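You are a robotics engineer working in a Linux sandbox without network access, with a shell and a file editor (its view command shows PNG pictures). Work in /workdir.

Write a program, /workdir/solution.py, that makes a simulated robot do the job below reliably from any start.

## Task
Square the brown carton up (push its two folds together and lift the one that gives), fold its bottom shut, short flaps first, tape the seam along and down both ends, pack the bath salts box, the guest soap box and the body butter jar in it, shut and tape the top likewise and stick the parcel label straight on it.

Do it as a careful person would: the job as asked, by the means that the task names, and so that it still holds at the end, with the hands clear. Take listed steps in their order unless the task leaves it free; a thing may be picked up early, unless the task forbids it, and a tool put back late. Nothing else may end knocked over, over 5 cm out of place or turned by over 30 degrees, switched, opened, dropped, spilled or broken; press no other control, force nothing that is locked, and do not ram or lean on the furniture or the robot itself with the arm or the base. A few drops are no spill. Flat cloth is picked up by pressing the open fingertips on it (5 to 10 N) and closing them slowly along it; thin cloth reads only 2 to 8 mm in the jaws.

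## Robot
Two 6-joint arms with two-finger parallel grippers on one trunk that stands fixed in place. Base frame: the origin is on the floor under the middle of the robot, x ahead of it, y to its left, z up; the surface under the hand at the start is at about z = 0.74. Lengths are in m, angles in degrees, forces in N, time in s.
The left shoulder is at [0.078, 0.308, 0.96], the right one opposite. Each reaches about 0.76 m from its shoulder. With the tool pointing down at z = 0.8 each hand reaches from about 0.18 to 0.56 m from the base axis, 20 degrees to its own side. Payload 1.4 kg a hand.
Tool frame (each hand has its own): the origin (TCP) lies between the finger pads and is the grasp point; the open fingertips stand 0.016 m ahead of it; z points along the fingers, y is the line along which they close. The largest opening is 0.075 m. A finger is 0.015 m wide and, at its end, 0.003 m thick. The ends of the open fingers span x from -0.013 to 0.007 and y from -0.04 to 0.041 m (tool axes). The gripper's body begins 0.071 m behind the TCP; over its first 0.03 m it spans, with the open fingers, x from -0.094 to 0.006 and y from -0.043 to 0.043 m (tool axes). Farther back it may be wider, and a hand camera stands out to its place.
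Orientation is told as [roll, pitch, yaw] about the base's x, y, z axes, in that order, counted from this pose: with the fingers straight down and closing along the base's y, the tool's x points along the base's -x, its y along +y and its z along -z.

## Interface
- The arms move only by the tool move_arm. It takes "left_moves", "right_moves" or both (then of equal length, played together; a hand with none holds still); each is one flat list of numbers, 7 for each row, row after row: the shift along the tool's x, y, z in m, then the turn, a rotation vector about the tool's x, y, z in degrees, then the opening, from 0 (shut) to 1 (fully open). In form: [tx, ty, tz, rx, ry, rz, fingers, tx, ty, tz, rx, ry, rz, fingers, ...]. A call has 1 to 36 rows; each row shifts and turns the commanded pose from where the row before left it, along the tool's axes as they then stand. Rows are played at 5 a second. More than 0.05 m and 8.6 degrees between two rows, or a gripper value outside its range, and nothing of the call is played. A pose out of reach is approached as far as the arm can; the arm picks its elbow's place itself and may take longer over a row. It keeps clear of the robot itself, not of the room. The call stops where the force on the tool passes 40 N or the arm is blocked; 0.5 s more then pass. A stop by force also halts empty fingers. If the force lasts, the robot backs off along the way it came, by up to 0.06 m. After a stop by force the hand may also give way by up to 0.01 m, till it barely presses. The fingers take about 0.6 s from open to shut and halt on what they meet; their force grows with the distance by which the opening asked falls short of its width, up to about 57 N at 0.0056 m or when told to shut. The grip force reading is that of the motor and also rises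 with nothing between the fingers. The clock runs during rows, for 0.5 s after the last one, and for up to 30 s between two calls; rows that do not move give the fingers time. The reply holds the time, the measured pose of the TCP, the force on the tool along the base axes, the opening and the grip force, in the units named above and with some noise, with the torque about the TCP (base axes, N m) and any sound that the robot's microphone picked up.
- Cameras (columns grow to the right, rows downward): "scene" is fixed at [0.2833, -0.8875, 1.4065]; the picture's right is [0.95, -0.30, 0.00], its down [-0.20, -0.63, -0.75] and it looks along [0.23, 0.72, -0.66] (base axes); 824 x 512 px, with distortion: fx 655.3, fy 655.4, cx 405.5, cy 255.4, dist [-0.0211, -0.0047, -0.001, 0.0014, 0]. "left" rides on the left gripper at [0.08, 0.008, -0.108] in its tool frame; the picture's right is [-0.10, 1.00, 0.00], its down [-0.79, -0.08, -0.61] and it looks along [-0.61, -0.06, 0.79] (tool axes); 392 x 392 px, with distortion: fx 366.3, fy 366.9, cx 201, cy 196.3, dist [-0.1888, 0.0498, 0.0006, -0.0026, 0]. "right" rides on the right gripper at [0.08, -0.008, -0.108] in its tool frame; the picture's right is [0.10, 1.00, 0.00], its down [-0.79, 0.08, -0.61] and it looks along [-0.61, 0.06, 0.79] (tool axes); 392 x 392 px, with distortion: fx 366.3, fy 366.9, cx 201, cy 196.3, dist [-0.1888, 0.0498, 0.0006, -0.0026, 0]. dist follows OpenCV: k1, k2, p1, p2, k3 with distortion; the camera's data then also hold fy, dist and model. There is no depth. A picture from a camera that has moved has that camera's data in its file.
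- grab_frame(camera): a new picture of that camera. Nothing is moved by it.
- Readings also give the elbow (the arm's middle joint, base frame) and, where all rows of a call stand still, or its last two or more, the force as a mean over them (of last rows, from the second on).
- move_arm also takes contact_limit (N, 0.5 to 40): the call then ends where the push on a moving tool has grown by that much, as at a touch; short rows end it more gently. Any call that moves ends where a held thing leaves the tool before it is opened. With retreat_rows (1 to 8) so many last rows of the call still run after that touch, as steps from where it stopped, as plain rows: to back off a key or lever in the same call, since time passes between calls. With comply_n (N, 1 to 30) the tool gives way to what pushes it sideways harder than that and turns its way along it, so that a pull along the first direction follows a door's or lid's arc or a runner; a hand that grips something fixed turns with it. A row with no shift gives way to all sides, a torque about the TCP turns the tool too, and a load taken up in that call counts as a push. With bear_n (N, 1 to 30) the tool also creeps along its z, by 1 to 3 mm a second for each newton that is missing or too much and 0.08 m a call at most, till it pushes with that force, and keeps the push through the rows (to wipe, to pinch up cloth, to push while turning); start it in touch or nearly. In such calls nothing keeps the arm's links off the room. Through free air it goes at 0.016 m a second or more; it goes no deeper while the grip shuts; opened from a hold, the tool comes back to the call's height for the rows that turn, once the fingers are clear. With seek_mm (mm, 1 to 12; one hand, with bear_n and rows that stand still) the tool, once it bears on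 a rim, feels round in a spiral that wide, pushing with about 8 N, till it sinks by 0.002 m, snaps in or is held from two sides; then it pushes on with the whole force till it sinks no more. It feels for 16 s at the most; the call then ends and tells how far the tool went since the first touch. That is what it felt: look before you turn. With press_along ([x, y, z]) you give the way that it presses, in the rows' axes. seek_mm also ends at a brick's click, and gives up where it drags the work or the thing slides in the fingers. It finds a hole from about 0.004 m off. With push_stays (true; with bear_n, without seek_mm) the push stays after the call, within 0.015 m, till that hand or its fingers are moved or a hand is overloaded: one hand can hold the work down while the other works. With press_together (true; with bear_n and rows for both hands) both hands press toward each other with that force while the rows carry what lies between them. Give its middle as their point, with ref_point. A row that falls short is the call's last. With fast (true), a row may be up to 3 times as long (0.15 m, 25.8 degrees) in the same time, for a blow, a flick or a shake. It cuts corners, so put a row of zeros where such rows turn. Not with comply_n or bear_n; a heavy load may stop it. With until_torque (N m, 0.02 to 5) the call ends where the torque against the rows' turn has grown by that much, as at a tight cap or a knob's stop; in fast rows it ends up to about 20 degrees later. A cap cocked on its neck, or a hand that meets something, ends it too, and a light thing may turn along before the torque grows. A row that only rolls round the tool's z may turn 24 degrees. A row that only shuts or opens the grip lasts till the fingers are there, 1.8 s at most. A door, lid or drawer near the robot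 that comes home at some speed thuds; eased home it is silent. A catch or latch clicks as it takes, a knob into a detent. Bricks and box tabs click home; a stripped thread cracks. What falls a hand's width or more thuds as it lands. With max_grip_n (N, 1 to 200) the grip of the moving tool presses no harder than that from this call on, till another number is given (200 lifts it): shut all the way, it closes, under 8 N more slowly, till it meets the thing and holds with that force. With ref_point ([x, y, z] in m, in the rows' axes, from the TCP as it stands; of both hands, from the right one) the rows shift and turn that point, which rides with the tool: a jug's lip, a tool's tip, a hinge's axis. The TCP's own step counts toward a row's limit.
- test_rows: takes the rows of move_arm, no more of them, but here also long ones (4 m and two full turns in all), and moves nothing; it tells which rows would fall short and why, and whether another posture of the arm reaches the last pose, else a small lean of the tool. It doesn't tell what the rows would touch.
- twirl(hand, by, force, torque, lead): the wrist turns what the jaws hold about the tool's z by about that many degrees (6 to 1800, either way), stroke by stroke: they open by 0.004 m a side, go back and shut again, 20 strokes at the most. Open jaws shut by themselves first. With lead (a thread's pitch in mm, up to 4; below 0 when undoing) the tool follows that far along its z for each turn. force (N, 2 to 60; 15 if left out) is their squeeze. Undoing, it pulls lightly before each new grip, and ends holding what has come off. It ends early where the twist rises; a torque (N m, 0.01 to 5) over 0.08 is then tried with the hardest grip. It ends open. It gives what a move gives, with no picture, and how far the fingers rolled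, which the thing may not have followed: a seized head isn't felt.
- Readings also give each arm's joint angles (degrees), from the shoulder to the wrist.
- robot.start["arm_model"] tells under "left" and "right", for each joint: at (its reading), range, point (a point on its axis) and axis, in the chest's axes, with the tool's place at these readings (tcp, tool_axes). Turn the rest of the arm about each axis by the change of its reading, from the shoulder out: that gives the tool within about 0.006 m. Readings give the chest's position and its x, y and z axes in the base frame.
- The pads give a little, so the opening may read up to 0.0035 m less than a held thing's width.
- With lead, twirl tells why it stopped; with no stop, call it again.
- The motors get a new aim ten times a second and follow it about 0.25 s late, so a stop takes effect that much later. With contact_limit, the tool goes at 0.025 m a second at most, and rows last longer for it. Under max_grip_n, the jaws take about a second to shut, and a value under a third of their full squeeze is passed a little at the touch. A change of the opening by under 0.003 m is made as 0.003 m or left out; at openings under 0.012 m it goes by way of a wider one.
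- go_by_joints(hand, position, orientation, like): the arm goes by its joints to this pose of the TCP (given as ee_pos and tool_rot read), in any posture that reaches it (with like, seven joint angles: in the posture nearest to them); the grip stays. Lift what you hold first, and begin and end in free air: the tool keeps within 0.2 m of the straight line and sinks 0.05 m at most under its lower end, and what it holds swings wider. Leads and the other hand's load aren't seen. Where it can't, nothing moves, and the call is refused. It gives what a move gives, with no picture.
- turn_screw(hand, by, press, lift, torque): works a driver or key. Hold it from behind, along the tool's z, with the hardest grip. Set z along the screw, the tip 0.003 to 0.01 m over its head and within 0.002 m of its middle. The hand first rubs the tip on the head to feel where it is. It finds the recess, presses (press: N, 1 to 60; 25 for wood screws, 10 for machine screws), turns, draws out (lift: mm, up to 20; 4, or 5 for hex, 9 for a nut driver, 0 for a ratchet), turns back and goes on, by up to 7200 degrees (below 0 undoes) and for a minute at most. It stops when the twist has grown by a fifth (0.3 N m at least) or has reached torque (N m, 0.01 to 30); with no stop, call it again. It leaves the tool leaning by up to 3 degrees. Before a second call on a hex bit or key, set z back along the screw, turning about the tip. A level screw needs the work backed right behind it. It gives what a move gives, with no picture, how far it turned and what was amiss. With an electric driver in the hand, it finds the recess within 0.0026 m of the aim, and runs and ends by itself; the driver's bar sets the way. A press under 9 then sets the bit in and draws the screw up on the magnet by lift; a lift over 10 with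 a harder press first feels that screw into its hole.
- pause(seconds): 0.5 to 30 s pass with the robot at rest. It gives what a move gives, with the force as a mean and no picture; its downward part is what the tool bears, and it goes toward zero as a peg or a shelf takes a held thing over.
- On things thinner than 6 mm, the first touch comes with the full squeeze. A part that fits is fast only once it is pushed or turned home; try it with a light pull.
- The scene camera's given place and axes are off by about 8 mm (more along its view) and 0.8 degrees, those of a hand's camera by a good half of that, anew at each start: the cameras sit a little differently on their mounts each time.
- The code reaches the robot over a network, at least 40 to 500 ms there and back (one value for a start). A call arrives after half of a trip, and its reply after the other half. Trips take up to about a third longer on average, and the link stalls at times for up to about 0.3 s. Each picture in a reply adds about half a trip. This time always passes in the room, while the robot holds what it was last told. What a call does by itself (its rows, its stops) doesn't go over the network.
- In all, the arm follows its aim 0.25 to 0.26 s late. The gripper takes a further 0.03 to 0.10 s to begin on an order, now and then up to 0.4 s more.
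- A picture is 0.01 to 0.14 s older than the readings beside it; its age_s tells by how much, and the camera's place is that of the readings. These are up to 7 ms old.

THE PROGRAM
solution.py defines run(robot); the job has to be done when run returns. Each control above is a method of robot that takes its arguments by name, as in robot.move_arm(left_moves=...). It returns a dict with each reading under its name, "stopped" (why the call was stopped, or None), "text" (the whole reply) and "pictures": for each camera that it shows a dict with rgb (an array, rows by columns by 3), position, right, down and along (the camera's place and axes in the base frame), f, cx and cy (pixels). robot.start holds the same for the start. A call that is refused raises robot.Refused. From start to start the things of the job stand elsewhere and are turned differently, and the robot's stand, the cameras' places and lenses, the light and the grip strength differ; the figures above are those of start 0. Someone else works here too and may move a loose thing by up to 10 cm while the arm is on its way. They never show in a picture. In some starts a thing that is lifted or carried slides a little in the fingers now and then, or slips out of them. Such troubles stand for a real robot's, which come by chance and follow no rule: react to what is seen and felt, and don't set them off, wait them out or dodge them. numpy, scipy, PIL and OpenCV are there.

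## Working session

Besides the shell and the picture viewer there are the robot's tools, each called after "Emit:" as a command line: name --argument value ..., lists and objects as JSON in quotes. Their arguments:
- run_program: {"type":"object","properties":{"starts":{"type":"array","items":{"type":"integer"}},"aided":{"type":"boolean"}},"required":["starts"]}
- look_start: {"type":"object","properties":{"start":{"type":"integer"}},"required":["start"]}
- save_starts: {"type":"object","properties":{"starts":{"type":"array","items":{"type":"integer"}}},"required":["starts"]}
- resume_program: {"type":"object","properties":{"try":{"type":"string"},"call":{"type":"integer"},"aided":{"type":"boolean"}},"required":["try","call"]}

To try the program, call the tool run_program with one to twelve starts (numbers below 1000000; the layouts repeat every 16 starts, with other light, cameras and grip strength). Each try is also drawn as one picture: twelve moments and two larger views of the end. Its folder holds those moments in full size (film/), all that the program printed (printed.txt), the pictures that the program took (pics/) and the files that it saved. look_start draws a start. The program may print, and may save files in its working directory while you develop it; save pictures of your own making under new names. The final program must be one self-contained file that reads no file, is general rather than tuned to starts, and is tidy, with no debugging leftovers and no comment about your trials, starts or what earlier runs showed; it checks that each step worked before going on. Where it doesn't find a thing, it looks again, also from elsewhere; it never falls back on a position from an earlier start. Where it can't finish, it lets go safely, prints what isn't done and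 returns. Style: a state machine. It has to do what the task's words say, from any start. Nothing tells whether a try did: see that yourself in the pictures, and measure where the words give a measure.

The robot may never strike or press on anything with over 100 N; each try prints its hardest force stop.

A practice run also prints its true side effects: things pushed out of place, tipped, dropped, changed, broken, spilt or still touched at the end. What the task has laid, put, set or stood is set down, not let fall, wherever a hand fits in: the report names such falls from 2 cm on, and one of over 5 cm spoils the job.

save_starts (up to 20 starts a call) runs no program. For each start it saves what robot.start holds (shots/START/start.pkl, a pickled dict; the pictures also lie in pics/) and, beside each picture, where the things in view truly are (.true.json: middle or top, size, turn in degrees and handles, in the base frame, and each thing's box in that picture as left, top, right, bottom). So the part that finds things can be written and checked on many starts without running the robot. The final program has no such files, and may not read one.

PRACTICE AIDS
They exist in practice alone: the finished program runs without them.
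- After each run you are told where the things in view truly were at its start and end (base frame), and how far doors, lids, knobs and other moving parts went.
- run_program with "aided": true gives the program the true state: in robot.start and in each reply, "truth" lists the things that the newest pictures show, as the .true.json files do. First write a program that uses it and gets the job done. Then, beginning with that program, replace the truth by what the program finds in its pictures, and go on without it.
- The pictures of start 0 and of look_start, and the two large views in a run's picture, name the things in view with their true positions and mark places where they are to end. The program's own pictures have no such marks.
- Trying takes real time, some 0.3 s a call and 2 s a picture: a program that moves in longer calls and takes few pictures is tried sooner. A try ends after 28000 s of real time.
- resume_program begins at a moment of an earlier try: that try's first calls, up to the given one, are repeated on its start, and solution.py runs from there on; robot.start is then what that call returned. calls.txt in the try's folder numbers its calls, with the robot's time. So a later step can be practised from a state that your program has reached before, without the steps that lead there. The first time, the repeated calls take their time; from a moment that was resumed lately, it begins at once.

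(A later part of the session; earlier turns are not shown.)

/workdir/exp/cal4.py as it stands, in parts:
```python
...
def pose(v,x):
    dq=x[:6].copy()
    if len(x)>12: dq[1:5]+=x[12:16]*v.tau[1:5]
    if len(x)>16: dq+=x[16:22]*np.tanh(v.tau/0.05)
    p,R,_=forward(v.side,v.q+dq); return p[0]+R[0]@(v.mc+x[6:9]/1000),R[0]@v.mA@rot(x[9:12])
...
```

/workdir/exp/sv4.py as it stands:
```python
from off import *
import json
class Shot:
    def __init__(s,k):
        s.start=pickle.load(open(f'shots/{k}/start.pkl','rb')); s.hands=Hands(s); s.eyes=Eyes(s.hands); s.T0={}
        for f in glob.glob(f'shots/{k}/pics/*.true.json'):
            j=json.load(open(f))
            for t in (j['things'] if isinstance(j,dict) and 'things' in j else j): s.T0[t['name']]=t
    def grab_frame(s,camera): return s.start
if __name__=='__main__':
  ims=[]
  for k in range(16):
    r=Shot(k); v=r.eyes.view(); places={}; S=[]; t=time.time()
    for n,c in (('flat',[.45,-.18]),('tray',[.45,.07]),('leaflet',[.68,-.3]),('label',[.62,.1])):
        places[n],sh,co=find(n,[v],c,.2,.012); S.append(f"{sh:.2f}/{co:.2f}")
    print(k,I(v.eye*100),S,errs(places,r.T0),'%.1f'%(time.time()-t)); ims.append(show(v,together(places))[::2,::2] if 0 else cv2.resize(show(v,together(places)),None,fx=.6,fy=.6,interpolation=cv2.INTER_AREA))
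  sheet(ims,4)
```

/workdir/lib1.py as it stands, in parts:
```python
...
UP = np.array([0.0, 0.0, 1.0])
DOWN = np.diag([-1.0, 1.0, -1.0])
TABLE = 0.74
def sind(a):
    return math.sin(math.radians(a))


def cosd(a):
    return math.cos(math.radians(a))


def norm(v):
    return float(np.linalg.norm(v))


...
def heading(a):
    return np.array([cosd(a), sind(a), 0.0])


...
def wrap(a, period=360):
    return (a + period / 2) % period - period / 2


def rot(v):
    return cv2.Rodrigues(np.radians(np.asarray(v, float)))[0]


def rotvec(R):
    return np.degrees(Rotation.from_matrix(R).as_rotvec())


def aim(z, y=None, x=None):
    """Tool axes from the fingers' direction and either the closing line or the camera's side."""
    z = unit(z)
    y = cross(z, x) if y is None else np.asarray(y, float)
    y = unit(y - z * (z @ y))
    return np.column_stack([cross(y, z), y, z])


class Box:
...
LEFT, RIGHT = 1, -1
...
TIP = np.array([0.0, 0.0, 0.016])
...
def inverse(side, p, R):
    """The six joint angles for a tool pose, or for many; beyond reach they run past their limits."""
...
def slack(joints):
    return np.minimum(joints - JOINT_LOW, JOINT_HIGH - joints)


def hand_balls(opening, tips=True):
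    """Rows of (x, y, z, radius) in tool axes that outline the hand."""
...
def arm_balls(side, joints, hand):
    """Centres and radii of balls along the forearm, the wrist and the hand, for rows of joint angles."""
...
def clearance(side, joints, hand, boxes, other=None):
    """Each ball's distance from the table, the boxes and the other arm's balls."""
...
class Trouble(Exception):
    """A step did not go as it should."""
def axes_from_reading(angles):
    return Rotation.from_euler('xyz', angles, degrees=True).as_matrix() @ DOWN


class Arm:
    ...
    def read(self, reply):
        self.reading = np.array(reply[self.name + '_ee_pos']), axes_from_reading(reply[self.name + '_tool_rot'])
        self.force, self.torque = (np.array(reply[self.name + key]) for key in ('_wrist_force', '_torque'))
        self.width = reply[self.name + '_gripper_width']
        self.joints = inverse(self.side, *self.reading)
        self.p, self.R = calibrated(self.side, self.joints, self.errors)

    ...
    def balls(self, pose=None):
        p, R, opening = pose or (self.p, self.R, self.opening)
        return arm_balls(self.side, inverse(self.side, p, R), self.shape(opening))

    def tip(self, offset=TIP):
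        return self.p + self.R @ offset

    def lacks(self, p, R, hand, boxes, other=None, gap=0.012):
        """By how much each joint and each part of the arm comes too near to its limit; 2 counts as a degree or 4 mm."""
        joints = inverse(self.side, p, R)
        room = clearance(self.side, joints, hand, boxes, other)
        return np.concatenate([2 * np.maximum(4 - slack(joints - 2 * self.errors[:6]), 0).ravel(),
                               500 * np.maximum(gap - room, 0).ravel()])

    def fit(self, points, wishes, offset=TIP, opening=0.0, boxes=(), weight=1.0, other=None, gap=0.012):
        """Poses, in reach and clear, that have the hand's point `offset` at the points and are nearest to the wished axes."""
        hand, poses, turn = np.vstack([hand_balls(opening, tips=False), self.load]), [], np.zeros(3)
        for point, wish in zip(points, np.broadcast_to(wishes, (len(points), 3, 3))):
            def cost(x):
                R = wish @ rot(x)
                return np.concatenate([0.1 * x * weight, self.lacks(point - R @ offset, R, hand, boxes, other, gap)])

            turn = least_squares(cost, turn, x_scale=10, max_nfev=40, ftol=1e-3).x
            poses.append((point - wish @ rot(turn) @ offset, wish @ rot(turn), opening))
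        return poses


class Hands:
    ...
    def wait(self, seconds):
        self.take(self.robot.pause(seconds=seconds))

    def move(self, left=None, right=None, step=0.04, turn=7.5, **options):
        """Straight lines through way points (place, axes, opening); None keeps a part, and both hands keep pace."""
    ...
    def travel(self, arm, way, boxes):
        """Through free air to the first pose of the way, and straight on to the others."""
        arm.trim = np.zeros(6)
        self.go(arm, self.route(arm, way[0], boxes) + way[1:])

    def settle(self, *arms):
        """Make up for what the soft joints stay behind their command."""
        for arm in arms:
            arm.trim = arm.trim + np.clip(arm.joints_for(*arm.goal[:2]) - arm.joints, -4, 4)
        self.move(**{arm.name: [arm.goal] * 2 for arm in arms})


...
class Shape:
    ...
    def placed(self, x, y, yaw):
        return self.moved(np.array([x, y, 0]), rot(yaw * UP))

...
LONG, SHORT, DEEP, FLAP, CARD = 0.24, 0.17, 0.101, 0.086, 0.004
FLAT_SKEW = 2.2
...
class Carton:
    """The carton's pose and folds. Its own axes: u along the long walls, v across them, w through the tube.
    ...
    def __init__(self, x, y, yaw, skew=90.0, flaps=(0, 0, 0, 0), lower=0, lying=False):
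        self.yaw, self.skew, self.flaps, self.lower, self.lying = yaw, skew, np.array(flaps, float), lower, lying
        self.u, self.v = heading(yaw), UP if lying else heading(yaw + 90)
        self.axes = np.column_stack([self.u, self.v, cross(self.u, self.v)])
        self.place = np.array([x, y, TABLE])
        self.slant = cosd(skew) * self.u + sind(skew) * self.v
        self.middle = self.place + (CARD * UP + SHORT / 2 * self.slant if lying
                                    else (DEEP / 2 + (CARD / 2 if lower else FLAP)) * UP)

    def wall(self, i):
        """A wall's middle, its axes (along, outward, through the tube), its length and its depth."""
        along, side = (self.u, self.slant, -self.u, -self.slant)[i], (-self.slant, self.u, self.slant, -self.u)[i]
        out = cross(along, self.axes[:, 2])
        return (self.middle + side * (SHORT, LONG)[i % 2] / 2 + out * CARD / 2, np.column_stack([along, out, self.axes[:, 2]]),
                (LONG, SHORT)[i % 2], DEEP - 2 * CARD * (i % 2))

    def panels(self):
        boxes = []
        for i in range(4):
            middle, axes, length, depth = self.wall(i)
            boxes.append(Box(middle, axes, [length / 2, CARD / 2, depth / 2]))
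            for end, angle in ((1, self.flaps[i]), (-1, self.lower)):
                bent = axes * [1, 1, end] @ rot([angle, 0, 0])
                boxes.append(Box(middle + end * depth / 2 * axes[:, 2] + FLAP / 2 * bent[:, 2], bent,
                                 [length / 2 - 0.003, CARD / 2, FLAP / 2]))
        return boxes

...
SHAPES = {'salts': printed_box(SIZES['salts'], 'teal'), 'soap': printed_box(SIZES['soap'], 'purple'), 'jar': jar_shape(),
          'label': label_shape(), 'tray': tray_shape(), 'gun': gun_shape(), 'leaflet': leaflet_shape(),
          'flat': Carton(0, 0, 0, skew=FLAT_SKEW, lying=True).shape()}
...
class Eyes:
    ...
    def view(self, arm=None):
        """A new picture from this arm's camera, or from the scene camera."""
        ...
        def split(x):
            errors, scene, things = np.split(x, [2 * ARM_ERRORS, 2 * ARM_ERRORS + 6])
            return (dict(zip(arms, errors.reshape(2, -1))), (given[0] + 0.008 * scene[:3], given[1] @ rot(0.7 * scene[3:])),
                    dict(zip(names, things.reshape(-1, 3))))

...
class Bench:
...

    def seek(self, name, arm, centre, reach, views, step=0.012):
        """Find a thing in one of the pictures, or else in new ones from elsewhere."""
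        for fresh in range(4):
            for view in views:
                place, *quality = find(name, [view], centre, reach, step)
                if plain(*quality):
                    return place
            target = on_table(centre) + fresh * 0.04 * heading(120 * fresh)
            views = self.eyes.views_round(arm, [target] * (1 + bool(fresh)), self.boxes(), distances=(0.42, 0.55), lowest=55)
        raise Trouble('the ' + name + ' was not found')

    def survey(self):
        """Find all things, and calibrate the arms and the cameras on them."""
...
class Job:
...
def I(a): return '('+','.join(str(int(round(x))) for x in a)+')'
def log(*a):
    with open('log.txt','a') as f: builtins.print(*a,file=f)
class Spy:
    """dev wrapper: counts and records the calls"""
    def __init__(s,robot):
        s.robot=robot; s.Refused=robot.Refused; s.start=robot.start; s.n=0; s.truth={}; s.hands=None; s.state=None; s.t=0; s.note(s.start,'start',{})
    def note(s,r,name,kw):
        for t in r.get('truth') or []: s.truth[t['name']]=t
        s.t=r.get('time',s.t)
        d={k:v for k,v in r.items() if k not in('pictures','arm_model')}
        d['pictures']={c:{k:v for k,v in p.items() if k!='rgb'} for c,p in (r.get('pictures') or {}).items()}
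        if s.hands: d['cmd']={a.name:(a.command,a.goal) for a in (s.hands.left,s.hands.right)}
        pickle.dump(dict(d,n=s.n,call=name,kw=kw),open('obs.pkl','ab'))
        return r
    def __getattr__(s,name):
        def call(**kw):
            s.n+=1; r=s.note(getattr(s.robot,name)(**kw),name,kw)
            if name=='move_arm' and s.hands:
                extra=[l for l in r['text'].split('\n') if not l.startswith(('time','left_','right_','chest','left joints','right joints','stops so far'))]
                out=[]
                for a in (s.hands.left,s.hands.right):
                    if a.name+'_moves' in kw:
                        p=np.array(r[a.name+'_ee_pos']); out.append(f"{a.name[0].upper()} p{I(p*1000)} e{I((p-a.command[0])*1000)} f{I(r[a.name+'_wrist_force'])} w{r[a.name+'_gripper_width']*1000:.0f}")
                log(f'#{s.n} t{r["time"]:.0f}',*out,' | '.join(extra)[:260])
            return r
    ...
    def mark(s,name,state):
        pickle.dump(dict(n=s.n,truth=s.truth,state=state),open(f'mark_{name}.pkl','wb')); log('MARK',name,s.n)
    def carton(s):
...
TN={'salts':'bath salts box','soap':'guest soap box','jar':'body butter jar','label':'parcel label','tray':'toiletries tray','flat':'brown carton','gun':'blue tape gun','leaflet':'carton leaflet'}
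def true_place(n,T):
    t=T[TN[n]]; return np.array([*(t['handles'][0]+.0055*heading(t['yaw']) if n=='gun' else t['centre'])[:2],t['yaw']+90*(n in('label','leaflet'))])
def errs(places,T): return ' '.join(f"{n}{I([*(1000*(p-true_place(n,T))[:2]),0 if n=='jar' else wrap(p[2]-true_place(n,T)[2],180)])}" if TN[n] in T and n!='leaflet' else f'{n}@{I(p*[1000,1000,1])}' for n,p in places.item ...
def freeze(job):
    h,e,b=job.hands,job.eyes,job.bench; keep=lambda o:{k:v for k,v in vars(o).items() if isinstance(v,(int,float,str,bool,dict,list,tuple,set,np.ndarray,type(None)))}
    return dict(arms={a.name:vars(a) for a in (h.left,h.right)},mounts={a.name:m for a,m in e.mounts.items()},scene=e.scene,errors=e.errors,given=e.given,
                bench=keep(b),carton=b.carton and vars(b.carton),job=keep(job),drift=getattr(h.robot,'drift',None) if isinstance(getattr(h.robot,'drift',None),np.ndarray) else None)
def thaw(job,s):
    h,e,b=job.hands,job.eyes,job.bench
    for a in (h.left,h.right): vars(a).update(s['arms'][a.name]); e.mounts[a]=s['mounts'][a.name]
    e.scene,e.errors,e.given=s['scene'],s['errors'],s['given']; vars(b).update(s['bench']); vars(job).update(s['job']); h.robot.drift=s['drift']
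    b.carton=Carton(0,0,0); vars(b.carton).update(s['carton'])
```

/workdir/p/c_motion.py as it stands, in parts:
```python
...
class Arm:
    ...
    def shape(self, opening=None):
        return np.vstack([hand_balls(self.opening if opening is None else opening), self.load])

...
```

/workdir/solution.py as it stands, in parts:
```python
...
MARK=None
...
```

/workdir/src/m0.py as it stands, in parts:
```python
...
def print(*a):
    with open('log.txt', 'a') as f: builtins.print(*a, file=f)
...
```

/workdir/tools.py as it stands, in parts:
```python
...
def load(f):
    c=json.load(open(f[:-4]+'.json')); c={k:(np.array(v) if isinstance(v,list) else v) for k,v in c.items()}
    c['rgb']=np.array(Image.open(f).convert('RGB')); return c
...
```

View /workdir/v/a.png

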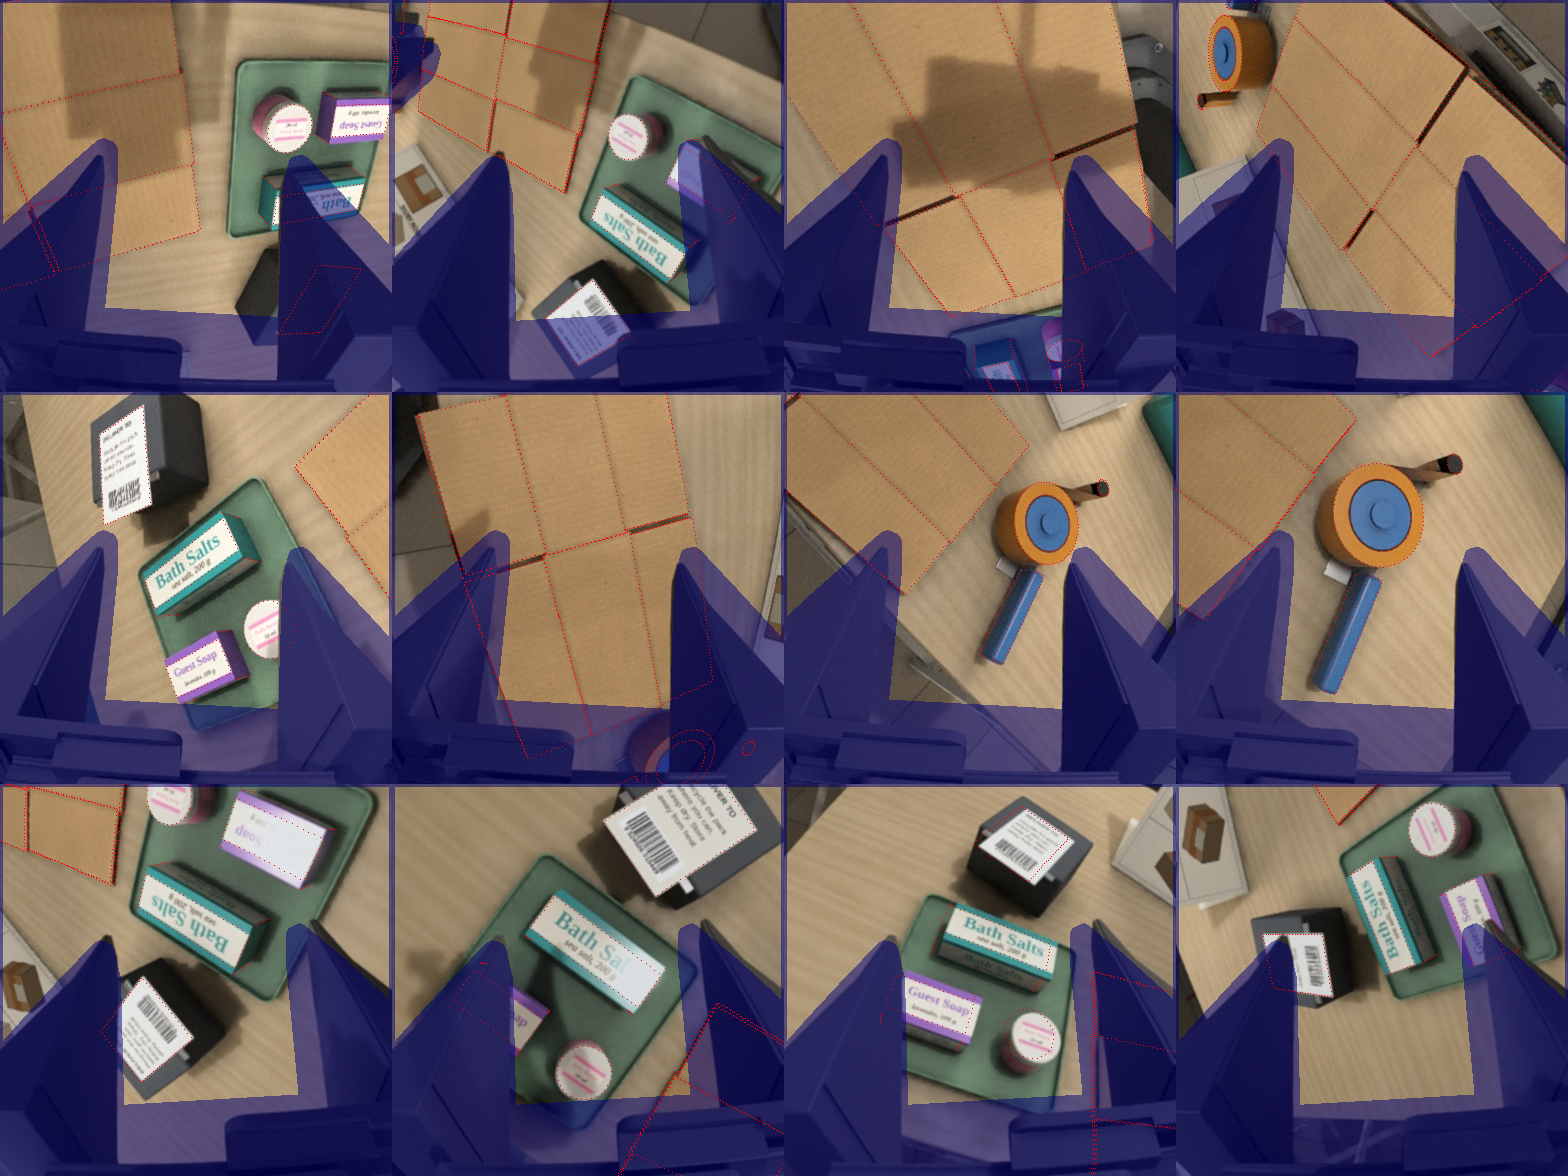

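```bash
cd /workdir
python3 - <<'E'
def sub(f,a,b,n=1):
    s=open(f).read(); assert a in s,(f,a); open(f,'w').write(s.replace(a,b,n))
sub('p/e_things.py','''    def panels(self):''','''    def on_flap(self, i, angle, radius, along=0.0):
        """A point on the outer face of upper flap i, were it folded by this angle."""
        middle, axes, _, depth = self.wall(i)
        return middle + axes @ ([along, 0, depth / 2] + rot([angle, 0, 0]) @ [0, CARD / 2, radius])

    def panels(self):''')
sub('p/e_things.py','''(DEEP / 2 + (CARD / 2 if lower else FLAP)) * UP)
''','''(DEEP / 2 + (CARD / 2 if lower else FLAP)) * UP)
        self.rim = self.middle + DEEP / 2 * self.axes[:, 2]
''')
sub('p/c_motion.py','''    def fit(self, points''','''    def falls_short(self, poses, boxes=(), other=None, gap=0.012):
        hand = np.vstack([hand_balls(max(pose[2] for pose in poses), tips=False), self.load])
        return self.lacks(np.array([pose[0] for pose in poses]), np.array([pose[1] for pose in poses]),
                          hand, boxes, other, gap).max()

    def backed(self, *shifts, boxes=(), opening=None):
        """Poses with the fingertips shifted from their goal, the hand leaning as far as its reach needs."""
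        p, R, now = self.goal
        return self.fit([p + R @ TIP + shift for shift in shifts], R, opening=now if opening is None else opening, boxes=boxes)

    def fit(self, points''')
sub('p/g_survey.py','''    def seek(self''','''    def work_place(self, room):
        """Where the carton's middle is `room` from the tray, as near to the arms as the table and the leaflet allow."""
        tray, leaflet = self.homes['tray'], self.homes['leaflet']
        y = SHAPES['tray'].placed(*tray).edges[..., 1].min() - room
        foot = leaflet[0] - (y - leaflet[1]) * math.tan(math.radians(leaflet[2]))
        return np.array([min(max(0.45, tray[0] - 0.025), foot - 0.18), y])

    def seek(self''')
E
cat > p/h_square.py <<'E'
# ---------------------------------------------------------------- squaring the carton and standing it up

FLAT_SIDE = np.array([0.006, 0.0, 0.016])


def pad(opening, finger):
    """The end of one finger's pad, in tool axes."""
    return np.array([0.0, finger * 0.0375 * opening, 0.016])


def square_up(bench):
    """Push the two folds together and lift the right one; then bend the tube past square, as it springs back."""
    hands, carton, boxes = bench.hands, bench.carton, bench.boxes('carton')
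    left, right, u, away = hands.left, hands.right, carton.u, -carton.axes[:, 2]
    fold = carton.place - LONG / 2 * u - 0.02 * away
    slide = 0.045 if carton.skew < 15 else 0.0

    def stop(*steps):
        return left.fit([fold + along * u + height * UP for along, height in steps],
                        aim(0.55 * u + 0.45 * away - UP, -u), boxes=boxes)

    def push(*steps):
        """Steps of the right fingertips: from the left fold, above the table, and their lean to the right."""
        return right.fit([fold + along * u + height * UP for along, height, _ in steps],
                         [aim(lean * u + 0.35 * away - UP, x=-u) for *_, lean in steps], FLAT_SIDE, boxes=boxes)

    def arc(angle, hinge, lower):
        return hinge + SHORT * cosd(angle), SHORT * sind(angle) - lower, min(angle / 200 - 0.15, 0.25)

    if slide:
        edge = LONG + SHORT
        hands.travel(left, stop((-0.014, 0.1), (-0.014, 0.025)), bench.boxes())
        hands.travel(right, push((edge + 0.018, 0.1, -0.15), (edge + 0.018, 0.025, -0.15)), bench.boxes())
        hands.settle(left, right)
        hands.move(stop((-0.012, -0.005)), push((edge + 0.016, 0.001, -0.15)), step=0.006)
        hands.move(stop((-0.01, -0.005), (0.008, -0.005), (0, -0.002)),
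                   push((edge - 0.03, 0.001, -0.15), (edge - 0.1, 0.035, -0.15), (edge - 0.06, 0.05, -0.15)), step=0.006)
    else:
        outside = arc(carton.skew, LONG + 0.03, 0.015)
        hands.travel(left, stop((-0.02, 0.1), (-0.014, 0.001)), bench.boxes())
        hands.travel(right, push(np.add(outside, (0.02, 0.06, 0)), outside), bench.boxes())
    angles = [angle for angle in (30, 45, 60, 72, 82, 94) if angle >= min(carton.skew, 94)]
    shifts = [slide * min(1, (angle - 20) / 55) for angle in angles]
    hands.move(stop(*((shift + 0.004, 0.001) for shift in shifts)),
               push(*(arc(angle, LONG + shift - 0.024, 0.005 + 0.0002 * angle) for angle, shift in zip(angles, shifts))), step=0.01)
    hands.move(left.backed(0.03 * (UP - u), 0.1 * (UP - u), 0.2 * (UP - u) - 0.05 * away, boxes=boxes))
    hinge = LONG + slide - 0.024
    hands.move(right=push(arc(110, hinge, 0.024), arc(125, hinge, 0.024), arc(132, hinge + 0.02, 0.03),
                          arc(138, hinge + 0.04, 0.035)), step=0.008)
    hands.move(right=push(*(arc(angle, hinge + 0.04, 0.024) for angle in (125, 110, 95)), arc(90, hinge + 0.06, -0.04)), step=0.015)


def between(start, end, share):
    """The axes that share of the way from start to end."""
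    return start @ rot(share * rotvec(start.T @ end))


def stand_up(bench):
    """Pinch the upper flap of the near end and tip the lying tube onto its far end."""
    hands, right, lying = bench.hands, bench.hands.right, bench.carton
    standing = Carton(*bench.work_place(0.155), -90, lying.skew, lower=lying.lower)
    boxes, height = bench.boxes('carton'), standing.middle[2] - TABLE

    def carry(grasp, shares, opening=0.0):
        """Poses of the hand that holds the flap, for shares of the tube's quarter turn."""
        point, axes = grasp
        turns = [between(lying.axes, standing.axes, share) for share in shares]
        middles = [lying.middle + min(1, 1.5 * share) * (standing.middle - lying.middle) for share in shares]
        for middle, share in zip(middles, shares):
            middle[2] = TABLE + (lying.middle[2] - TABLE) * cosd(90 * share) + height * sind(90 * share)
        wishes = [turn @ axes for turn in turns]
        poses = right.fit([middle + turn @ point for middle, turn in zip(middles, turns)], wishes, np.zeros(3), opening, boxes,
                          weight=np.array([1, 3, 1]))
        return poses, [norm(rotvec(wish.T @ pose[1])) for wish, pose in zip(wishes, poses)]

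    def strain(grasp):
        poses, misfits = carry(grasp, (0, 1), 0.5)
        before = (poses[0][0] + 0.04 * lying.axes[:, 2], *poses[0][1:])
        return sum(misfits) + 100 * abs(grasp[0][0]) + 5 * right.falls_short(poses + [before], boxes)

    pinch = (lying.on_flap(2, 0, 0.064) - CARD / 2 * UP - lying.middle) @ lying.axes
    grasp = min(((pinch + [shift * np.sign(slant or 1), 0, 0], aim([-sind(slant), 0, -cosd(slant)], x=[np.sign(slant or 1), 0, 0]))
                 for slant in (-40, 0, 25, 40) for shift in (-0.06, 0, 0.04)), key=strain)
    (start,), (misfit,) = carry(grasp, [0], 0.7)
    log('grasp', I(grasp[0] * 1000), I(grasp[1][:, 2] * 100), 'misfit', carry(grasp, (0, .5, 1))[1], strain(grasp))
    hands.travel(right, right.fit([start[0] + 0.055 * lying.axes[:, 2] + 0.03 * UP, start[0] + 0.05 * lying.axes[:, 2]],
                                  start[1], np.zeros(3), 0.7, boxes), bench.boxes())
    hands.settle(right)
    hands.move(right=start, step=0.015)
    first = max(misfit - 8, 4) / 90
    hands.move(right=[(*carry(grasp, [first * part])[0][0][:2], opening) for part, opening in ((0, 0.4), (0.5, 0.2), (1, 0), (1, 0))])
    if right.width > 0.012:
        raise Trouble('the flap is not between the fingers')
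    hands.move(right=carry(grasp, np.linspace(first, 1, 9)[1:])[0], step=0.02)
    hands.settle(right)
    hands.move(right=[(None, None, 0.5)] * 2)
    hands.move(right=right.backed(0.065 * UP))
    bench.carton = standing


E
cat > p/i_flaps.py <<'E'
# ---------------------------------------------------------------- folding the four flaps

def long_flaps(carton):
    """Room that the hands leave to the long flaps while these stand."""
    return [Box(carton.rim + side * 0.1 * carton.slant, carton.axes, [0.12, 0.017, 0.088]) for side in (-1, 1)]


def crease_short_flaps(bench):
    """Both hands push the short flaps in past level, which also squares the tube; they stay partly folded."""
    hands, carton = bench.hands, bench.carton
    u, v, boxes, opening = carton.u, carton.v, bench.boxes('carton') + long_flaps(carton), 0.6

    def path(arm, angles, lift=0.0):
        s = -arm.side
        return arm.fit([carton.rim + s * (0.122 - 0.062 * sind(a)) * u - 0.003 * v + (0.062 * cosd(a) + lift) * UP for a in angles],
                       aim(0.35 * v - 0.45 * s * u - UP, -u), pad(opening, -s), opening, boxes, gap=0.008)

    for arm, flap in ((hands.left, 3), (hands.right, 1)):
        start = [carton.flaps[flap] - 20]
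        hands.travel(arm, path(arm, start, 0.05) + path(arm, start), bench.boxes())
    hands.settle(hands.left, hands.right)
    angles = [angle for angle in (0, 15, 30, 45, 60, 75, 90, 100, 110) if angle > min(carton.flaps[[1, 3]]) - 20]
    hands.move(path(hands.left, angles), path(hands.right, angles), step=0.01)
    hands.wait(2)
    hands.move(*(path(arm, (90, 70, 50)) + path(arm, [30], 0.04) for arm in (hands.left, hands.right)))


def trap_short_flaps(bench):
    """With both short flaps held down, the right hand pinches the far flap and bends it over them."""
    hands, carton = bench.hands, bench.carton
    left, right, u, v = hands.left, hands.right, carton.u, carton.v
    hinge, boxes = carton.rim + SHORT / 2 * carton.slant + 0.068 * u, bench.boxes('carton')

    def straddle(lean, before, back=0.0):
        R = aim(sind(lean) * v - cosd(lean) * UP, x=u)
        return hinge - before * v - 0.004 * UP - R @ (pad(1, 1) + [0, 0, back]), R, 1.0

    def pinch(lean, opening, back=0.008):
        R = aim(sind(lean) * v - cosd(lean) * UP, x=u)
        return hinge + 0.002 * (UP + v) - back * R[:, 2], R, opening

    lean = next((lean for lean in range(20, 40) if not right.falls_short([straddle(lean, 0.01, 0.1)])), 40)
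    log('lean', lean)
    press = left.fit([carton.rim - along * u - 0.015 * v + height * UP for along, height in ((0.1, 0.1), (0.075, 0.05), (0.065, -0.004))],
                     aim(u + 0.2 * v - UP, v), boxes=boxes + long_flaps(carton), other=right.balls(straddle(lean, 0.02)))
    hands.travel(left, press[:1], bench.boxes())
    hands.move(press[1:], step=0.02)
    hands.settle(left)
    hands.travel(right, [straddle(lean, 0, 0.1)], boxes + carton.panels())
    hands.settle(right)
    hands.move(right=[straddle(lean, 0.01, 0.05), straddle(lean, 0.02)], step=0.015)
    hands.move(right=[straddle(lean + 3, 0.02), pinch(lean, 0.7, 0.004), pinch(lean, 0.4, 0.006), pinch(lean, 0), pinch(lean, 0)])
    hands.move(right=[pinch(35, 0), pinch(50, 0)], turn=4)
    hands.move(left.backed(0.05 * UP - 0.02 * u, 0.12 * UP - 0.08 * u))
    hands.wait(3)
    hands.move(right=[pinch(50, 0.6)] * 2 + [pinch(48, 0.6, 0.06), pinch(42, 0.6, 0.12)])


def close_long_flaps(bench):
    """Each hand folds one long flap and braces the carton for the other; the left one stays on both flaps."""
    hands, carton, opening = bench.hands, bench.carton, 0.65
    left, right, u, v = hands.left, hands.right, carton.u, carton.v
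    hinge, boxes = carton.rim + 0.003 * UP - 0.087 * v - 0.035 * u, bench.boxes('carton')

    def near(*steps):
        return left.fit([hinge + inward * v + height * UP for inward, height in steps], aim(1.4 * u + 0.25 * v - UP, v),
                        pad(opening, -1), opening, boxes, weight=np.array([1, 1, 2]))

    def far(*steps, lift=0.0):
        return right.fit([carton.on_flap(2, angle, radius, -0.04) + (0.003 + lift) * UP - lead * v for angle, radius, lead in steps],
                         aim(-0.5 * u - 0.3 * v - UP, x=0.2 * u - v), np.array([0.004, 0, 0.016]), boxes=boxes)

    behind = (carton.flaps[2] - 16, 0.068, 0)
    hands.travel(right, far(behind, lift=0.045) + far(behind), boxes + carton.panels())
    hands.travel(left, near((-0.025, 0.115), (-0.02, 0.07)), boxes + carton.panels())
    hands.settle(left, right)
    hands.move(near((0, 0.071), (0.016, 0.071), (0.02, 0.071)), far((23, 0.068, 0), (35, 0.07, 0.012), (48, 0.068, 0.02)), step=0.01)
    hands.move(near((0.014, 0.071), (0.006, 0.071)), far((62, 0.066, 0.018), (78, 0.064, 0.01)), step=0.01)
    hands.move(right=far((102, 0.06, 0.002)), step=0.01)
    for inward, height, back in ((0.035, 0.073, 0.022), (0.053, 0.07, 0.036), (0.064, 0.062, 0.04), (0.072, 0.048, 0.028),
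                                 (0.076, 0.028, 0.012), (0.072, 0.01, 0.004), (0.066, -0.008, 0)):
        hands.move(near((inward, height)), far((102, 0.06, 0.002 + back)), step=0.008)
    hands.move(right=right.backed(0.04 * UP + 0.02 * u, 0.1 * (UP + u)))


E
cat >> p/dev.py <<'E'
def frame_drift(job):
    b,T=job.bench,job.hands.robot.truth; c=b.carton; P=dict(b.places,flat=np.array([*c.place[:2],c.yaw])); N=[n for n in P if n not in('leaflet','tray','gun') and TN[n] in T]+['flat']*2
    A=np.array([complex(*true_place(n,T)[:2]) for n in N]); B=np.array([complex(*P[n][:2]) for n in N]); r=((B-B.mean())*np.conj(A-A.mean())).sum(); r/=abs(r)
    t=B.mean()-r*A.mean(); return np.array([t.real,t.imag,np.degrees(np.angle(r))])
def ours(spy,p): return rot(spy.drift[2]*UP)@np.array(p,float)+[*spy.drift[:2],0]
def true_carton(spy):
    T=spy.truth; c=T['brown carton']; f=ours(spy,c['centre']); yaw=wrap(c['yaw']+spy.drift[2]+90,180)-90; u=heading(yaw); v=heading(yaw+90)
    W={n:t for n,t in T.items() if n.startswith('brown carton ') and 'now' in t}; walls=[t for n,t in W.items() if n.endswith('wall')]; w=max(walls,key=lambda t:t['n'])
    skew=180-w['now'] if 'back' in w['name'] else w['now']; k=ours(spy,T['brown carton back wall']['centre']); d=k-f
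    flaps=[t for n,t in W.items() if n.endswith('flap')]
    if abs(d[2])>.7*norm(d-u*(d@u)) and f[2]<.76 or f[2]>.89:
        low=f if f[2]<k[2] else k; C=Carton(*low[:2],yaw,skew,lying=True)
    else:
        d=d*np.sign(d@v); m=(f+k)/2; C=Carton(*m[:2],yaw,math.degrees(math.atan2((d@v)*.17/.174,d@u)),lower=90*(f[2]<.83))
    lower=[]
    for t in flaps:
        p=ours(spy,t['pivot'])
        if (p-C.middle)@C.axes[:,2]>0: C.flaps[np.argmin([norm(p-C.wall(i)[0]) for i in range(4)])]=t['now']
        else: lower.append(t['now'])
    if C.lying and lower and np.mean(lower)>45: C.lower=90
    return C
def cstr(C): return f"{'lie' if C.lying else 'up' if C.lower else 'legs'}{I([*C.place[:2]*1000,C.yaw,C.skew])}{I(C.flaps)}"
def dev_look(bench,tag):
    spy=bench.hands.robot; h=bench.hands; h.wait(0.5); bench.carton=true_carton(spy); n0=spy.n
    bench.eyes.look(bench.carton.rim if not bench.carton.lying else bench.carton.middle,bench.boxes(),(h.right,h.left))
    bench.carton=true_carton(spy); log('LOOK',tag,cstr(bench.carton)); pickle.dump(dict(tag=tag,n=spy.n,carton=vars(bench.carton),places=bench.places),open('looks.pkl','ab'))
def start_job(robot):
    spy=Spy(robot); job=Job(spy); spy.hands=job.hands; spy.drift=None
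    if MARK:
        M=min(pickle.loads(bytes.fromhex(MARK)),key=lambda m:abs(m['t']-robot.start['time'])+100*norm(m['state']['arms']['right']['reading'][0]-robot.start['right_ee_pos']))
        spy.truth.update({n:t for n,t in M['truth'].items() if n not in spy.truth}); thaw(job,M['state']); spy.n=M['n']; return spy,job,M['name']
    job.bench.survey(); spy.drift=frame_drift(job); log('RES',errs(job.bench.places,spy.truth),spy.drift); spy.mark('survey',freeze(job)); return spy,job,'survey'
def run_steps(robot,steps,last=None):
    spy,job,name=start_job(robot); names=[n for n,_ in steps]
    for n,step in steps[names.index(name)+1 if name in names else 0:]:
        log('==',n)
        try: step(job.bench)
        except (Trouble,robot.Refused) as e: log('TROUBLE',n,e); spy.mark('trouble',freeze(job)); job.eyes.view(); return
        spy.mark(n,freeze(job))
        if n==last: break
E
python3 - <<'E'
def sub(f,a,b,n=1):
    s=open(f).read(); assert a in s,(f,a); open(f,'w').write(s.replace(a,b,n))
sub('/workdir/p/dev.py',"s.truth[t['name']]=t","s.truth[t['name']]=dict(t,n=s.n)")
sub('/workdir/p/dev.py',"dict(n=s.n,truth=s.truth,state=state)","dict(n=s.n,t=s.t,name=name,truth=s.truth,state=state)")
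sub('/workdir/p/dev.py',"log(f'#{s.n} t{r[\"time\"]:.0f}',*out,","log(f'#{s.n}',*out,cstr(true_carton(s)) if s.drift is not None and 'brown carton back wall' in s.truth else '',")
sub('/workdir/p/dev.py',"out.append(f\"{a.name[0].upper()} p{I(p*1000)} e{I((p-a.command[0])*1000)} f{I(r[a.name+'_wrist_force'])} w{r[a.name+'_gripper_width']*1000:.0f}\")",
 "a.read(r); out.append(f\"{a.name[0].upper()}{I(a.tip()*1000)}e{I((a.p-a.goal[0])*1000)}f{I(a.force)}w{a.width*1000:.0f}\")")
sub('/workdir/p/dev.py',"s.hands=None;","s.hands=None; s.drift=None;")
E
cat > mk.sh <<'E'
#!/bin/bash
# mk.sh [-m "mark1.pkl mark2.pkl"] extra files : dev build of solution.py from p/[a-z]_*.py
cd /workdir; H="MARK=None"
if [ "$1" = -m ]; then H="MARK='$(python3 -c "
import pickle,sys
M=[pickle.load(open(f,'rb')) for f in sys.argv[1:]]; print(*[(f.split('/')[-2],m['n']) for f,m in zip(sys.argv[1:],M)],file=sys.stderr); print(pickle.dumps(M).hex())" $2)'"; shift; shift; fi
cat p/[a-z]_*.py p/dev.py > lib1.py
(cat lib1.py; echo "$H"; cat "$@") > solution.py; python3 -m py_compile solution.py
E
cat > exp/st.py <<'E'
def L(f,tag):
    def step(b): f(b); dev_look(b,tag)
    return step
STEPS=[('square',L(square_up,'lying')),('stand',L(stand_up,'stood')),('short',L(crease_short_flaps,'short')),('trap',L(trap_short_flaps,'trap')),('long',close_long_flaps)]
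def run(robot): run_steps(robot,STEPS)
E
./mk.sh exp/st.py
cat > exp/plan.py <<'E'
"""offline feasibility of the stages on all layouts: plan.py stage[,stage] [layouts]"""
from sv4 import *
import lib1
GUN={6:(.448,-.587,-7),9:(.467,-.641,17),13:(.536,-.665,-24),4:(.459,-.489,-1),14:(.541,-.62,0)}
LEAF={0:(725,-257,2),1:(740,-300,10),2:(725,-182,-14),3:(674,-252,0),4:(714,-206,6),5:(726,-240,0),6:(671,-212,-5),7:(636,-242,0),8:(750,-266,-5),9:(708,-350,-14),10:(674,-176,6),11:(730,-215,-10),12:(676,-323,5),13:(755,-390,8),14:(728,-285,0),15:(729,-287,0)}
class Fake:
    class Refused(Exception): pass
    def __init__(s,k):
        s.start=pickle.load(open(f'shots/{k}/start.pkl','rb')); s.t=0; s.bad=[]
        s.P={h:[np.array(s.start[h+'_ee_pos']),axes_from_reading(s.start[h+'_tool_rot'])] for h in('left','right')}; s.w={'left':.075,'right':.075}; s.n=0
    def r(s):
        r=dict(s.start,text='',time=s.t,stopped=None)
        for h,(p,R) in s.P.items(): r[h+'_ee_pos']=p; r[h+'_tool_rot']=Rotation.from_matrix(R@DOWN).as_euler('xyz',degrees=True); r[h+'_gripper_width']=s.w[h]
        return r
    def move_arm(s,left_moves=None,right_moves=None,**k):
        s.n+=1; worst={}
        for i in range(len(left_moves or right_moves)//7):
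            for h,m,sd in(('left',left_moves,1),('right',right_moves,-1)):
                if m: row=np.array(m[7*i:7*i+7]); p,R=s.P[h]; s.P[h]=[p+R@row[:3],R@rot(row[3:6])]; s.w[h]=max(row[6]*.075,s.held if hasattr(s,'held') else 0)
            J={sd:inverse(sd,*s.P[h]) for h,sd in(('left',1),('right',-1))}
            for h,sd in(('left',1),('right',-1)):
                for key,val in ((f'slack{slack(J[sd]).argmin()}',slack(J[sd]).min()-1),('room',1000*clearance(sd,J[sd],hand_balls(s.w[h]/.075,False),s.bench.boxes('carton','gun') if s.bench.homes else []).min()-3)): worst[h[0]+key]=min(worst.get(h[0]+key,0),val)
            worst['arms']=min(worst.get('arms',0),1000*clearance(1,J[1],hand_balls(s.w['left']/.075,False),[],arm_balls(-1,J[-1],hand_balls(s.w['right']/.075))).min()+5)
        s.bad+=[f'#{s.n}{k}{v:.0f}' for k,v in worst.items() if v<-.5]; s.t+=len(left_moves or right_moves)/35+0.8; return s.r()
    def grab_frame(s,camera): return s.r()
    def pause(s,seconds): s.t+=seconds; return s.r()
def setup(k):
    T=Shot(k).T0; rb=Fake(k); job=Job(rb); b=rb.bench=job.bench
    tray=true_place('tray',T) if TN['tray'] in T else np.array([*{0:(.49,.06),8:(.5,.1)}[k],-90.]); g=GUN.get(k,(tray[0]+.04,tray[1]-.66,0))
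    b.places={n:true_place(n,T) for n in('salts','soap','jar','label')}; b.places.update(tray=tray,leaflet=np.array(LEAF[k])*[.001,.001,1],gun=np.array([*(np.array([*g[:2],0])+rot(g[2]*UP)@[-.0885,-.017,0])[:2],g[2]]))
    b.homes=dict(b.places); b.carton=Carton(*true_place('flat',T),skew=FLAT_SKEW,lying=True); return rb,job,b
def look(b): b.eyes.look(b.carton.rim if not b.carton.lying else b.carton.middle,b.boxes(),(b.hands.right,b.hands.left))
def up(b,room,flaps,lower=0,skew=90,yaw=-90): b.carton=Carton(*b.work_place(room),yaw,skew,flaps,lower)
def prep(b,name,lower):
    c=b.carton
    if name=='stand_up': b.carton=Carton(*(c.place+.045*c.u)[:2],c.yaw,80,lying=True)
    if name=='crease_short_flaps': up(b,.155,(0,0,0,0),lower,80)
    if name=='trap_short_flaps': up(b,.155,(0,60,0,60),lower)
    if name=='close_long_flaps': up(b,.155,(0,84,24,84),lower)
if __name__=='__main__':
  for name in sys.argv[1].split(','):
    print(name); name,_,lower=name.partition(':')
    for k in map(int,sys.argv[2:]) if sys.argv[2:] else range(16):
        rb,job,b=setup(k); out=[]; lib1.log=lambda *a:out.append(' '.join(map(str,a))); prep(b,name,int(lower or 0)); t=time.time(); look(b); rb.bad=[]; rb.n=0
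        try: getattr(lib1,name)(b)
        except Trouble as e: out.append(f'TROUBLE#{rb.n} {e}')
        if rb.bad or out: print(' ',k,*rb.bad,*out,'%.0fs'%(time.time()-t))
E
sed -i "s/'misfit', carry(grasp, (0, .5, 1))\[1\], strain(grasp))/'misfit', I(carry(grasp, (0, .5, 1))[1]), round(strain(grasp)))/" p/h_square.py; ./mk.sh exp/st.py; python3 exp/plan.py square_up,stand_up,crease_short_flaps,trap_short_flaps,close_long_flaps 2>&1 | cut -c1-200
```

```text
square_up
Traceback (most recent call last):
  File "/workdir/exp/plan.py", line 44, in <module>
    rb,job,b=setup(k); out=[]; lib1.log=lambda *a:out.append(' '.join(map(str,a))); prep(b,name,int(lower or 0)); t=time.time(); look(b); rb.bad=[]; rb.n=0
             ~~~~~^^^
  File "/workdir/exp/plan.py", line 30, in setup
    b.places={n:true_place(n,T) for n in('salts','soap','jar','label')}; b.places.update(tray=tray,leaflet=np.array(LEAF[k])*[.001,.001,1],gun=np.array([*(np.array([*g[:2],0])+rot(g[2]*UP)@[-.0885,-.0
                ~~~~~~~~~~^^^^^
  File "/workdir/lib1.py", line 1224, in true_place
    t=T[TN[n]]; return np.array([*(t['handles'][0]+.0055*heading(t['yaw']) if n=='gun' else t['centre'])[:2],t['yaw']+90*(n in('label','leaflet'))])
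      ~^^^^^^^
KeyError: 'body butter jar'
```

```bash
cd /workdir; python3 - <<'E'
s=open('exp/plan.py').read()
s=s.replace("b.places={n:true_place(n,T) for n in('salts','soap','jar','label')};","OFF={'salts':(0,.05),'soap':(-.042,-.045),'jar':(.055,-.045)}; b.places={n:true_place(n,T) if TN[n] in T else tray+rot(tray[2]*UP)@[*OFF[n],0] for n in('salts','soap','jar','label')};")
open('exp/plan.py','w').write(s)
E
python3 exp/plan.py square_up,stand_up,crease_short_flaps,trap_short_flaps,close_long_flaps 2>&1 | cut -c1-200
```

```text
square_up
stand_up
  0 #5rslack5-58 #9arms-10 grasp (15,86,115) (64,0,-77) misfit (12,13,19) 68 2s
  1 grasp (55,86,115) (-42,0,-91) misfit (35,0,0) 109 2s
  2 grasp (55,86,114) (0,0,-100) misfit (24,0,0) 45 2s
  3 grasp (-45,86,114) (0,0,-100) misfit (31,0,0) 75 2s
  4 #2rroom-1 #5rslack5-59 #6rslack2-6 #7rslack2-5 #8rslack2-5 #9rslack3-5 grasp (55,86,114) (-64,0,-77) misfit (23,0,0) 59 2s
  5 grasp (-45,86,114) (0,0,-100) misfit (22,0,0) 92 2s
  6 #3rroom-6 grasp (-45,86,115) (0,0,-100) misfit (26,0,0) 88 3s
  7 grasp (-45,86,114) (0,0,-100) misfit (32,0,0) 74 2s
  8 #5rslack5-45 #6arms-14 grasp (-25,86,115) (64,0,-77) misfit (12,16,28) 105 2s
  9 #3rroom-7 #4rroom-11 #5rslack5-57 #5rslack2-13 #5rslack3-14 #6rslack3-6 #8rslack3-3 grasp (15,86,114) (-64,0,-77) misfit (14,0,0) 84 2s
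  10 grasp (-45,86,114) (0,0,-100) misfit (39,0,0) 85 2s
  11 grasp (15,86,114) (-64,0,-77) misfit (38,0,0) 106 2s
  12 #6rslack5-51 #6rslack2-13 #6rslack3-13 #7rslack3-5 #9rslack3-3 grasp (15,86,115) (-64,0,-77) misfit (10,0,0) 78 2s
  13 grasp (55,86,115) (-42,0,-91) misfit (4,0,0) 85 2s
  14 grasp (15,86,114) (-64,0,-77) misfit (36,0,0) 108 2s
  15 grasp (15,86,114) (-64,0,-77) misfit (36,0,0) 108 2s
crease_short_flaps
trap_short_flaps
  0 lean 20 3s
  1 lean 20 3s
  2 lean 20 3s
  3 lean 20 3s
  4 lean 20 2s
  5 lean 20 3s
  6 lean 20 4s
  7 lean 20 3s
  8 #4rslack2-2 #5rslack2-3 #6rslack2-4 lean 20 2s
  9 lean 20 3s
  10 lean 20 1s
  11 lean 20 3s
  12 lean 20 3s
  13 lean 20 3s
  14 lean 20 3s
  15 lean 20 3s
close_long_flaps
```

```bash
cd /workdir; python3 - <<'E'
def sub(f,a,b,n=1):
    s=open(f).read(); assert a in s,(f,a); open(f,'w').write(s.replace(a,b,n))
s=open('p/c_motion.py').read()
a=s.index('    def falls_short'); b=s.index('    def backed')
s=s[:a]+'''    def can(self, p, R, opening, boxes, other=None, gap=0.01):
        """Which of many poses are in reach and clear."""
        p, R = np.broadcast_arrays(p[..., None], R)
        joints = inverse(self.side, p[..., 0].reshape(-1, 3), R.reshape(-1, 3, 3))
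        fine = slack(joints - 2 * self.errors[:6]).min(1) > 4
        if fine.any():
            hand = np.vstack([hand_balls(opening, tips=False), self.load])
            fine[fine] = clearance(self.side, joints[fine], hand, boxes, other).min(1) > gap
        return fine.reshape(R.shape[:-2])

'''+s[b:]
open('p/c_motion.py','w').write(s)
sub('p/i_flaps.py',"if not right.falls_short([straddle(lean, 0.01, 0.1)])), 40)","if right.can(*straddle(lean, 0.01, 0.1), boxes)), 40)")
s=open('p/h_square.py').read()
a=s.index('def stand_up')
s=s[:a]+'''def stand_up(bench):
    """Pinch the upper flap of the near end and tip the lying tube onto its far end; the flap's crease gives a little."""
    hands, right, lying = bench.hands, bench.hands.right, bench.carton
    standing = Carton(*bench.work_place(0.155), -90, lying.skew, lower=lying.lower)
    boxes, tilts, leans = bench.boxes('carton'), np.arange(0, 91, 7.5), np.arange(0, 101, 2.5)
    shares = np.minimum(1, tilts / 60)
    middles = lying.middle + shares[:, None] * (standing.middle - lying.middle)
    middles[:, 2] = [TABLE + (lying.middle[2] - TABLE) * cosd(a) + (standing.middle[2] - TABLE) * sind(a) for a in tilts]
    turns = np.array([[rot(share * wrap(-90 - lying.yaw) * UP) @ lying.axes @ rot([-a, 0, 0]) for a in leans] for share in shares])
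    pinch = (lying.on_flap(2, 0, 0.064) - CARD / 2 * UP - lying.middle) @ lying.axes
    before = 0.045 * lying.axes[:, 2]

    def plan(along, slant, side):
        """The hand's poses at each tilt of the tube, and how much the crease has to give for them."""
        places = middles + turns[np.arange(len(tilts)), np.searchsorted(leans, tilts)] @ (pinch + [along, 0, 0])
        axes = turns @ aim([-sind(slant), 0, -cosd(slant)], x=[side, 0, 0])
        fine = right.can(places[:, None], axes, 0.5, boxes)
        fine[0] &= right.can(places[0] + before, axes[0], 0.7, boxes + lying.panels()[:7] + lying.panels()[8:])
        gives = np.abs(leans - tilts[:, None]) + 1000 * ~fine
        poses = [(p, R[best], 0.0) for p, R, best in zip(places, axes, gives.argmin(1))]
        jump = np.abs(np.diff([inverse(RIGHT, p, R) for p, R, _ in poses], axis=0)).max()
        return gives.min(1).max() + gives.min(1).mean() + 100 * abs(along) + 0.1 * abs(slant) + max(jump - 25, 0), gives.min(1), poses, (along, slant, side)

    cost, gives, poses, g = min((plan(along, slant, side) for along in np.arange(-0.075, 0.08, 0.025) for slant in range(-45, 46, 15)
                              for side in (1, -1)), key=lambda entry: entry[0])
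    log('grasp', np.round(g, 3), I(gives), round(cost))
    if cost > 1000:
        raise Trouble('the lying carton is out of reach')
    p, R, _ = poses[0]
    hands.travel(right, [(p + before, R, 0.7)], boxes + lying.panels())
    hands.settle(right)
    hands.move(right=(p, R, 0.7), step=0.015)
    held = max(round((gives[0] - 8) / 7.5), 0)
    hands.move(right=[(*pose[:2], 0.45 * (1 - i / held)) for i, pose in enumerate(poses[:held])] + [poses[held]] * 3)
    if right.width > 0.012:
        raise Trouble('the flap is not between the fingers')
    hands.move(right=poses[held + 1:], step=0.02)
    hands.settle(right)
    hands.move(right=[(None, None, 0.5)] * 2)
    hands.move(right=right.backed(0.065 * UP))
    bench.carton = standing


'''
a=s.index('def between'); b=s.index('def stand_up'); s=s[:a]+s[b:]
open('p/h_square.py','w').write(s)
E
./mk.sh exp/st.py; python3 exp/plan.py stand_up 2>&1 | cut -c1-200
```

```text
stand_up
  0 #5arms-2 #6arms-2 #7arms-2 grasp [  0. -30.   1.] (20,2,0,0,0,0,0,0,0,5,10,18,25) 35 3s
  1 grasp [ 0. 45. -1.] (12,0,0,0,0,0,0,0,0,0,0,2,10) 22 3s
  2 grasp [0. 0. 1.] (18,8,0,0,0,0,0,0,0,0,2,10,18) 22 3s
  3 grasp [ 0.075 45.    -1.   ] (12,5,0,0,0,0,0,0,0,0,0,5,12) 27 3s
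  4 grasp [ 0.075 45.    -1.   ] (10,2,0,0,0,0,0,0,0,0,0,0,5) 23 3s
  5 grasp [ -0.025 -15.      1.   ] (25,5,0,0,0,0,0,0,0,2,10,18,25) 36 3s
  6 grasp [-0.075  0.     1.   ] (50,25,10,0,0,0,0,0,0,0,5,12,20) 67 3s
  7 grasp [-0.075  0.     1.   ] (40,20,8,0,0,0,0,0,0,0,5,12,20) 56 3s
  8 grasp [ 0.05 45.   -1.  ] (10,0,0,0,0,0,0,0,0,0,0,5,12) 27 3s
  9 grasp [ 0.075 15.    -1.   ] (5,2,0,0,0,0,0,0,0,0,0,8,12) 24 3s
  10 grasp [ 0.05 45.   -1.  ] (15,10,2,0,0,0,0,0,0,0,0,0,2) 27 3s
  11 grasp [ 0.05 45.   -1.  ] (10,0,0,0,0,0,0,0,0,0,0,2,10) 25 3s
  12 grasp [ 0. 30. -1.] (8,2,0,0,0,0,0,0,0,0,0,5,10) 15 3s
  13 grasp [ 0. 15. -1.] (15,0,0,0,0,0,0,0,0,0,0,8,15) 22 3s
  14 grasp [ 0.025 45.    -1.   ] (12,0,0,0,0,0,0,0,0,0,0,5,12) 27 3s
  15 grasp [ 0.025 45.    -1.   ] (12,0,0,0,0,0,0,0,0,0,0,5,12) 27 3s
```

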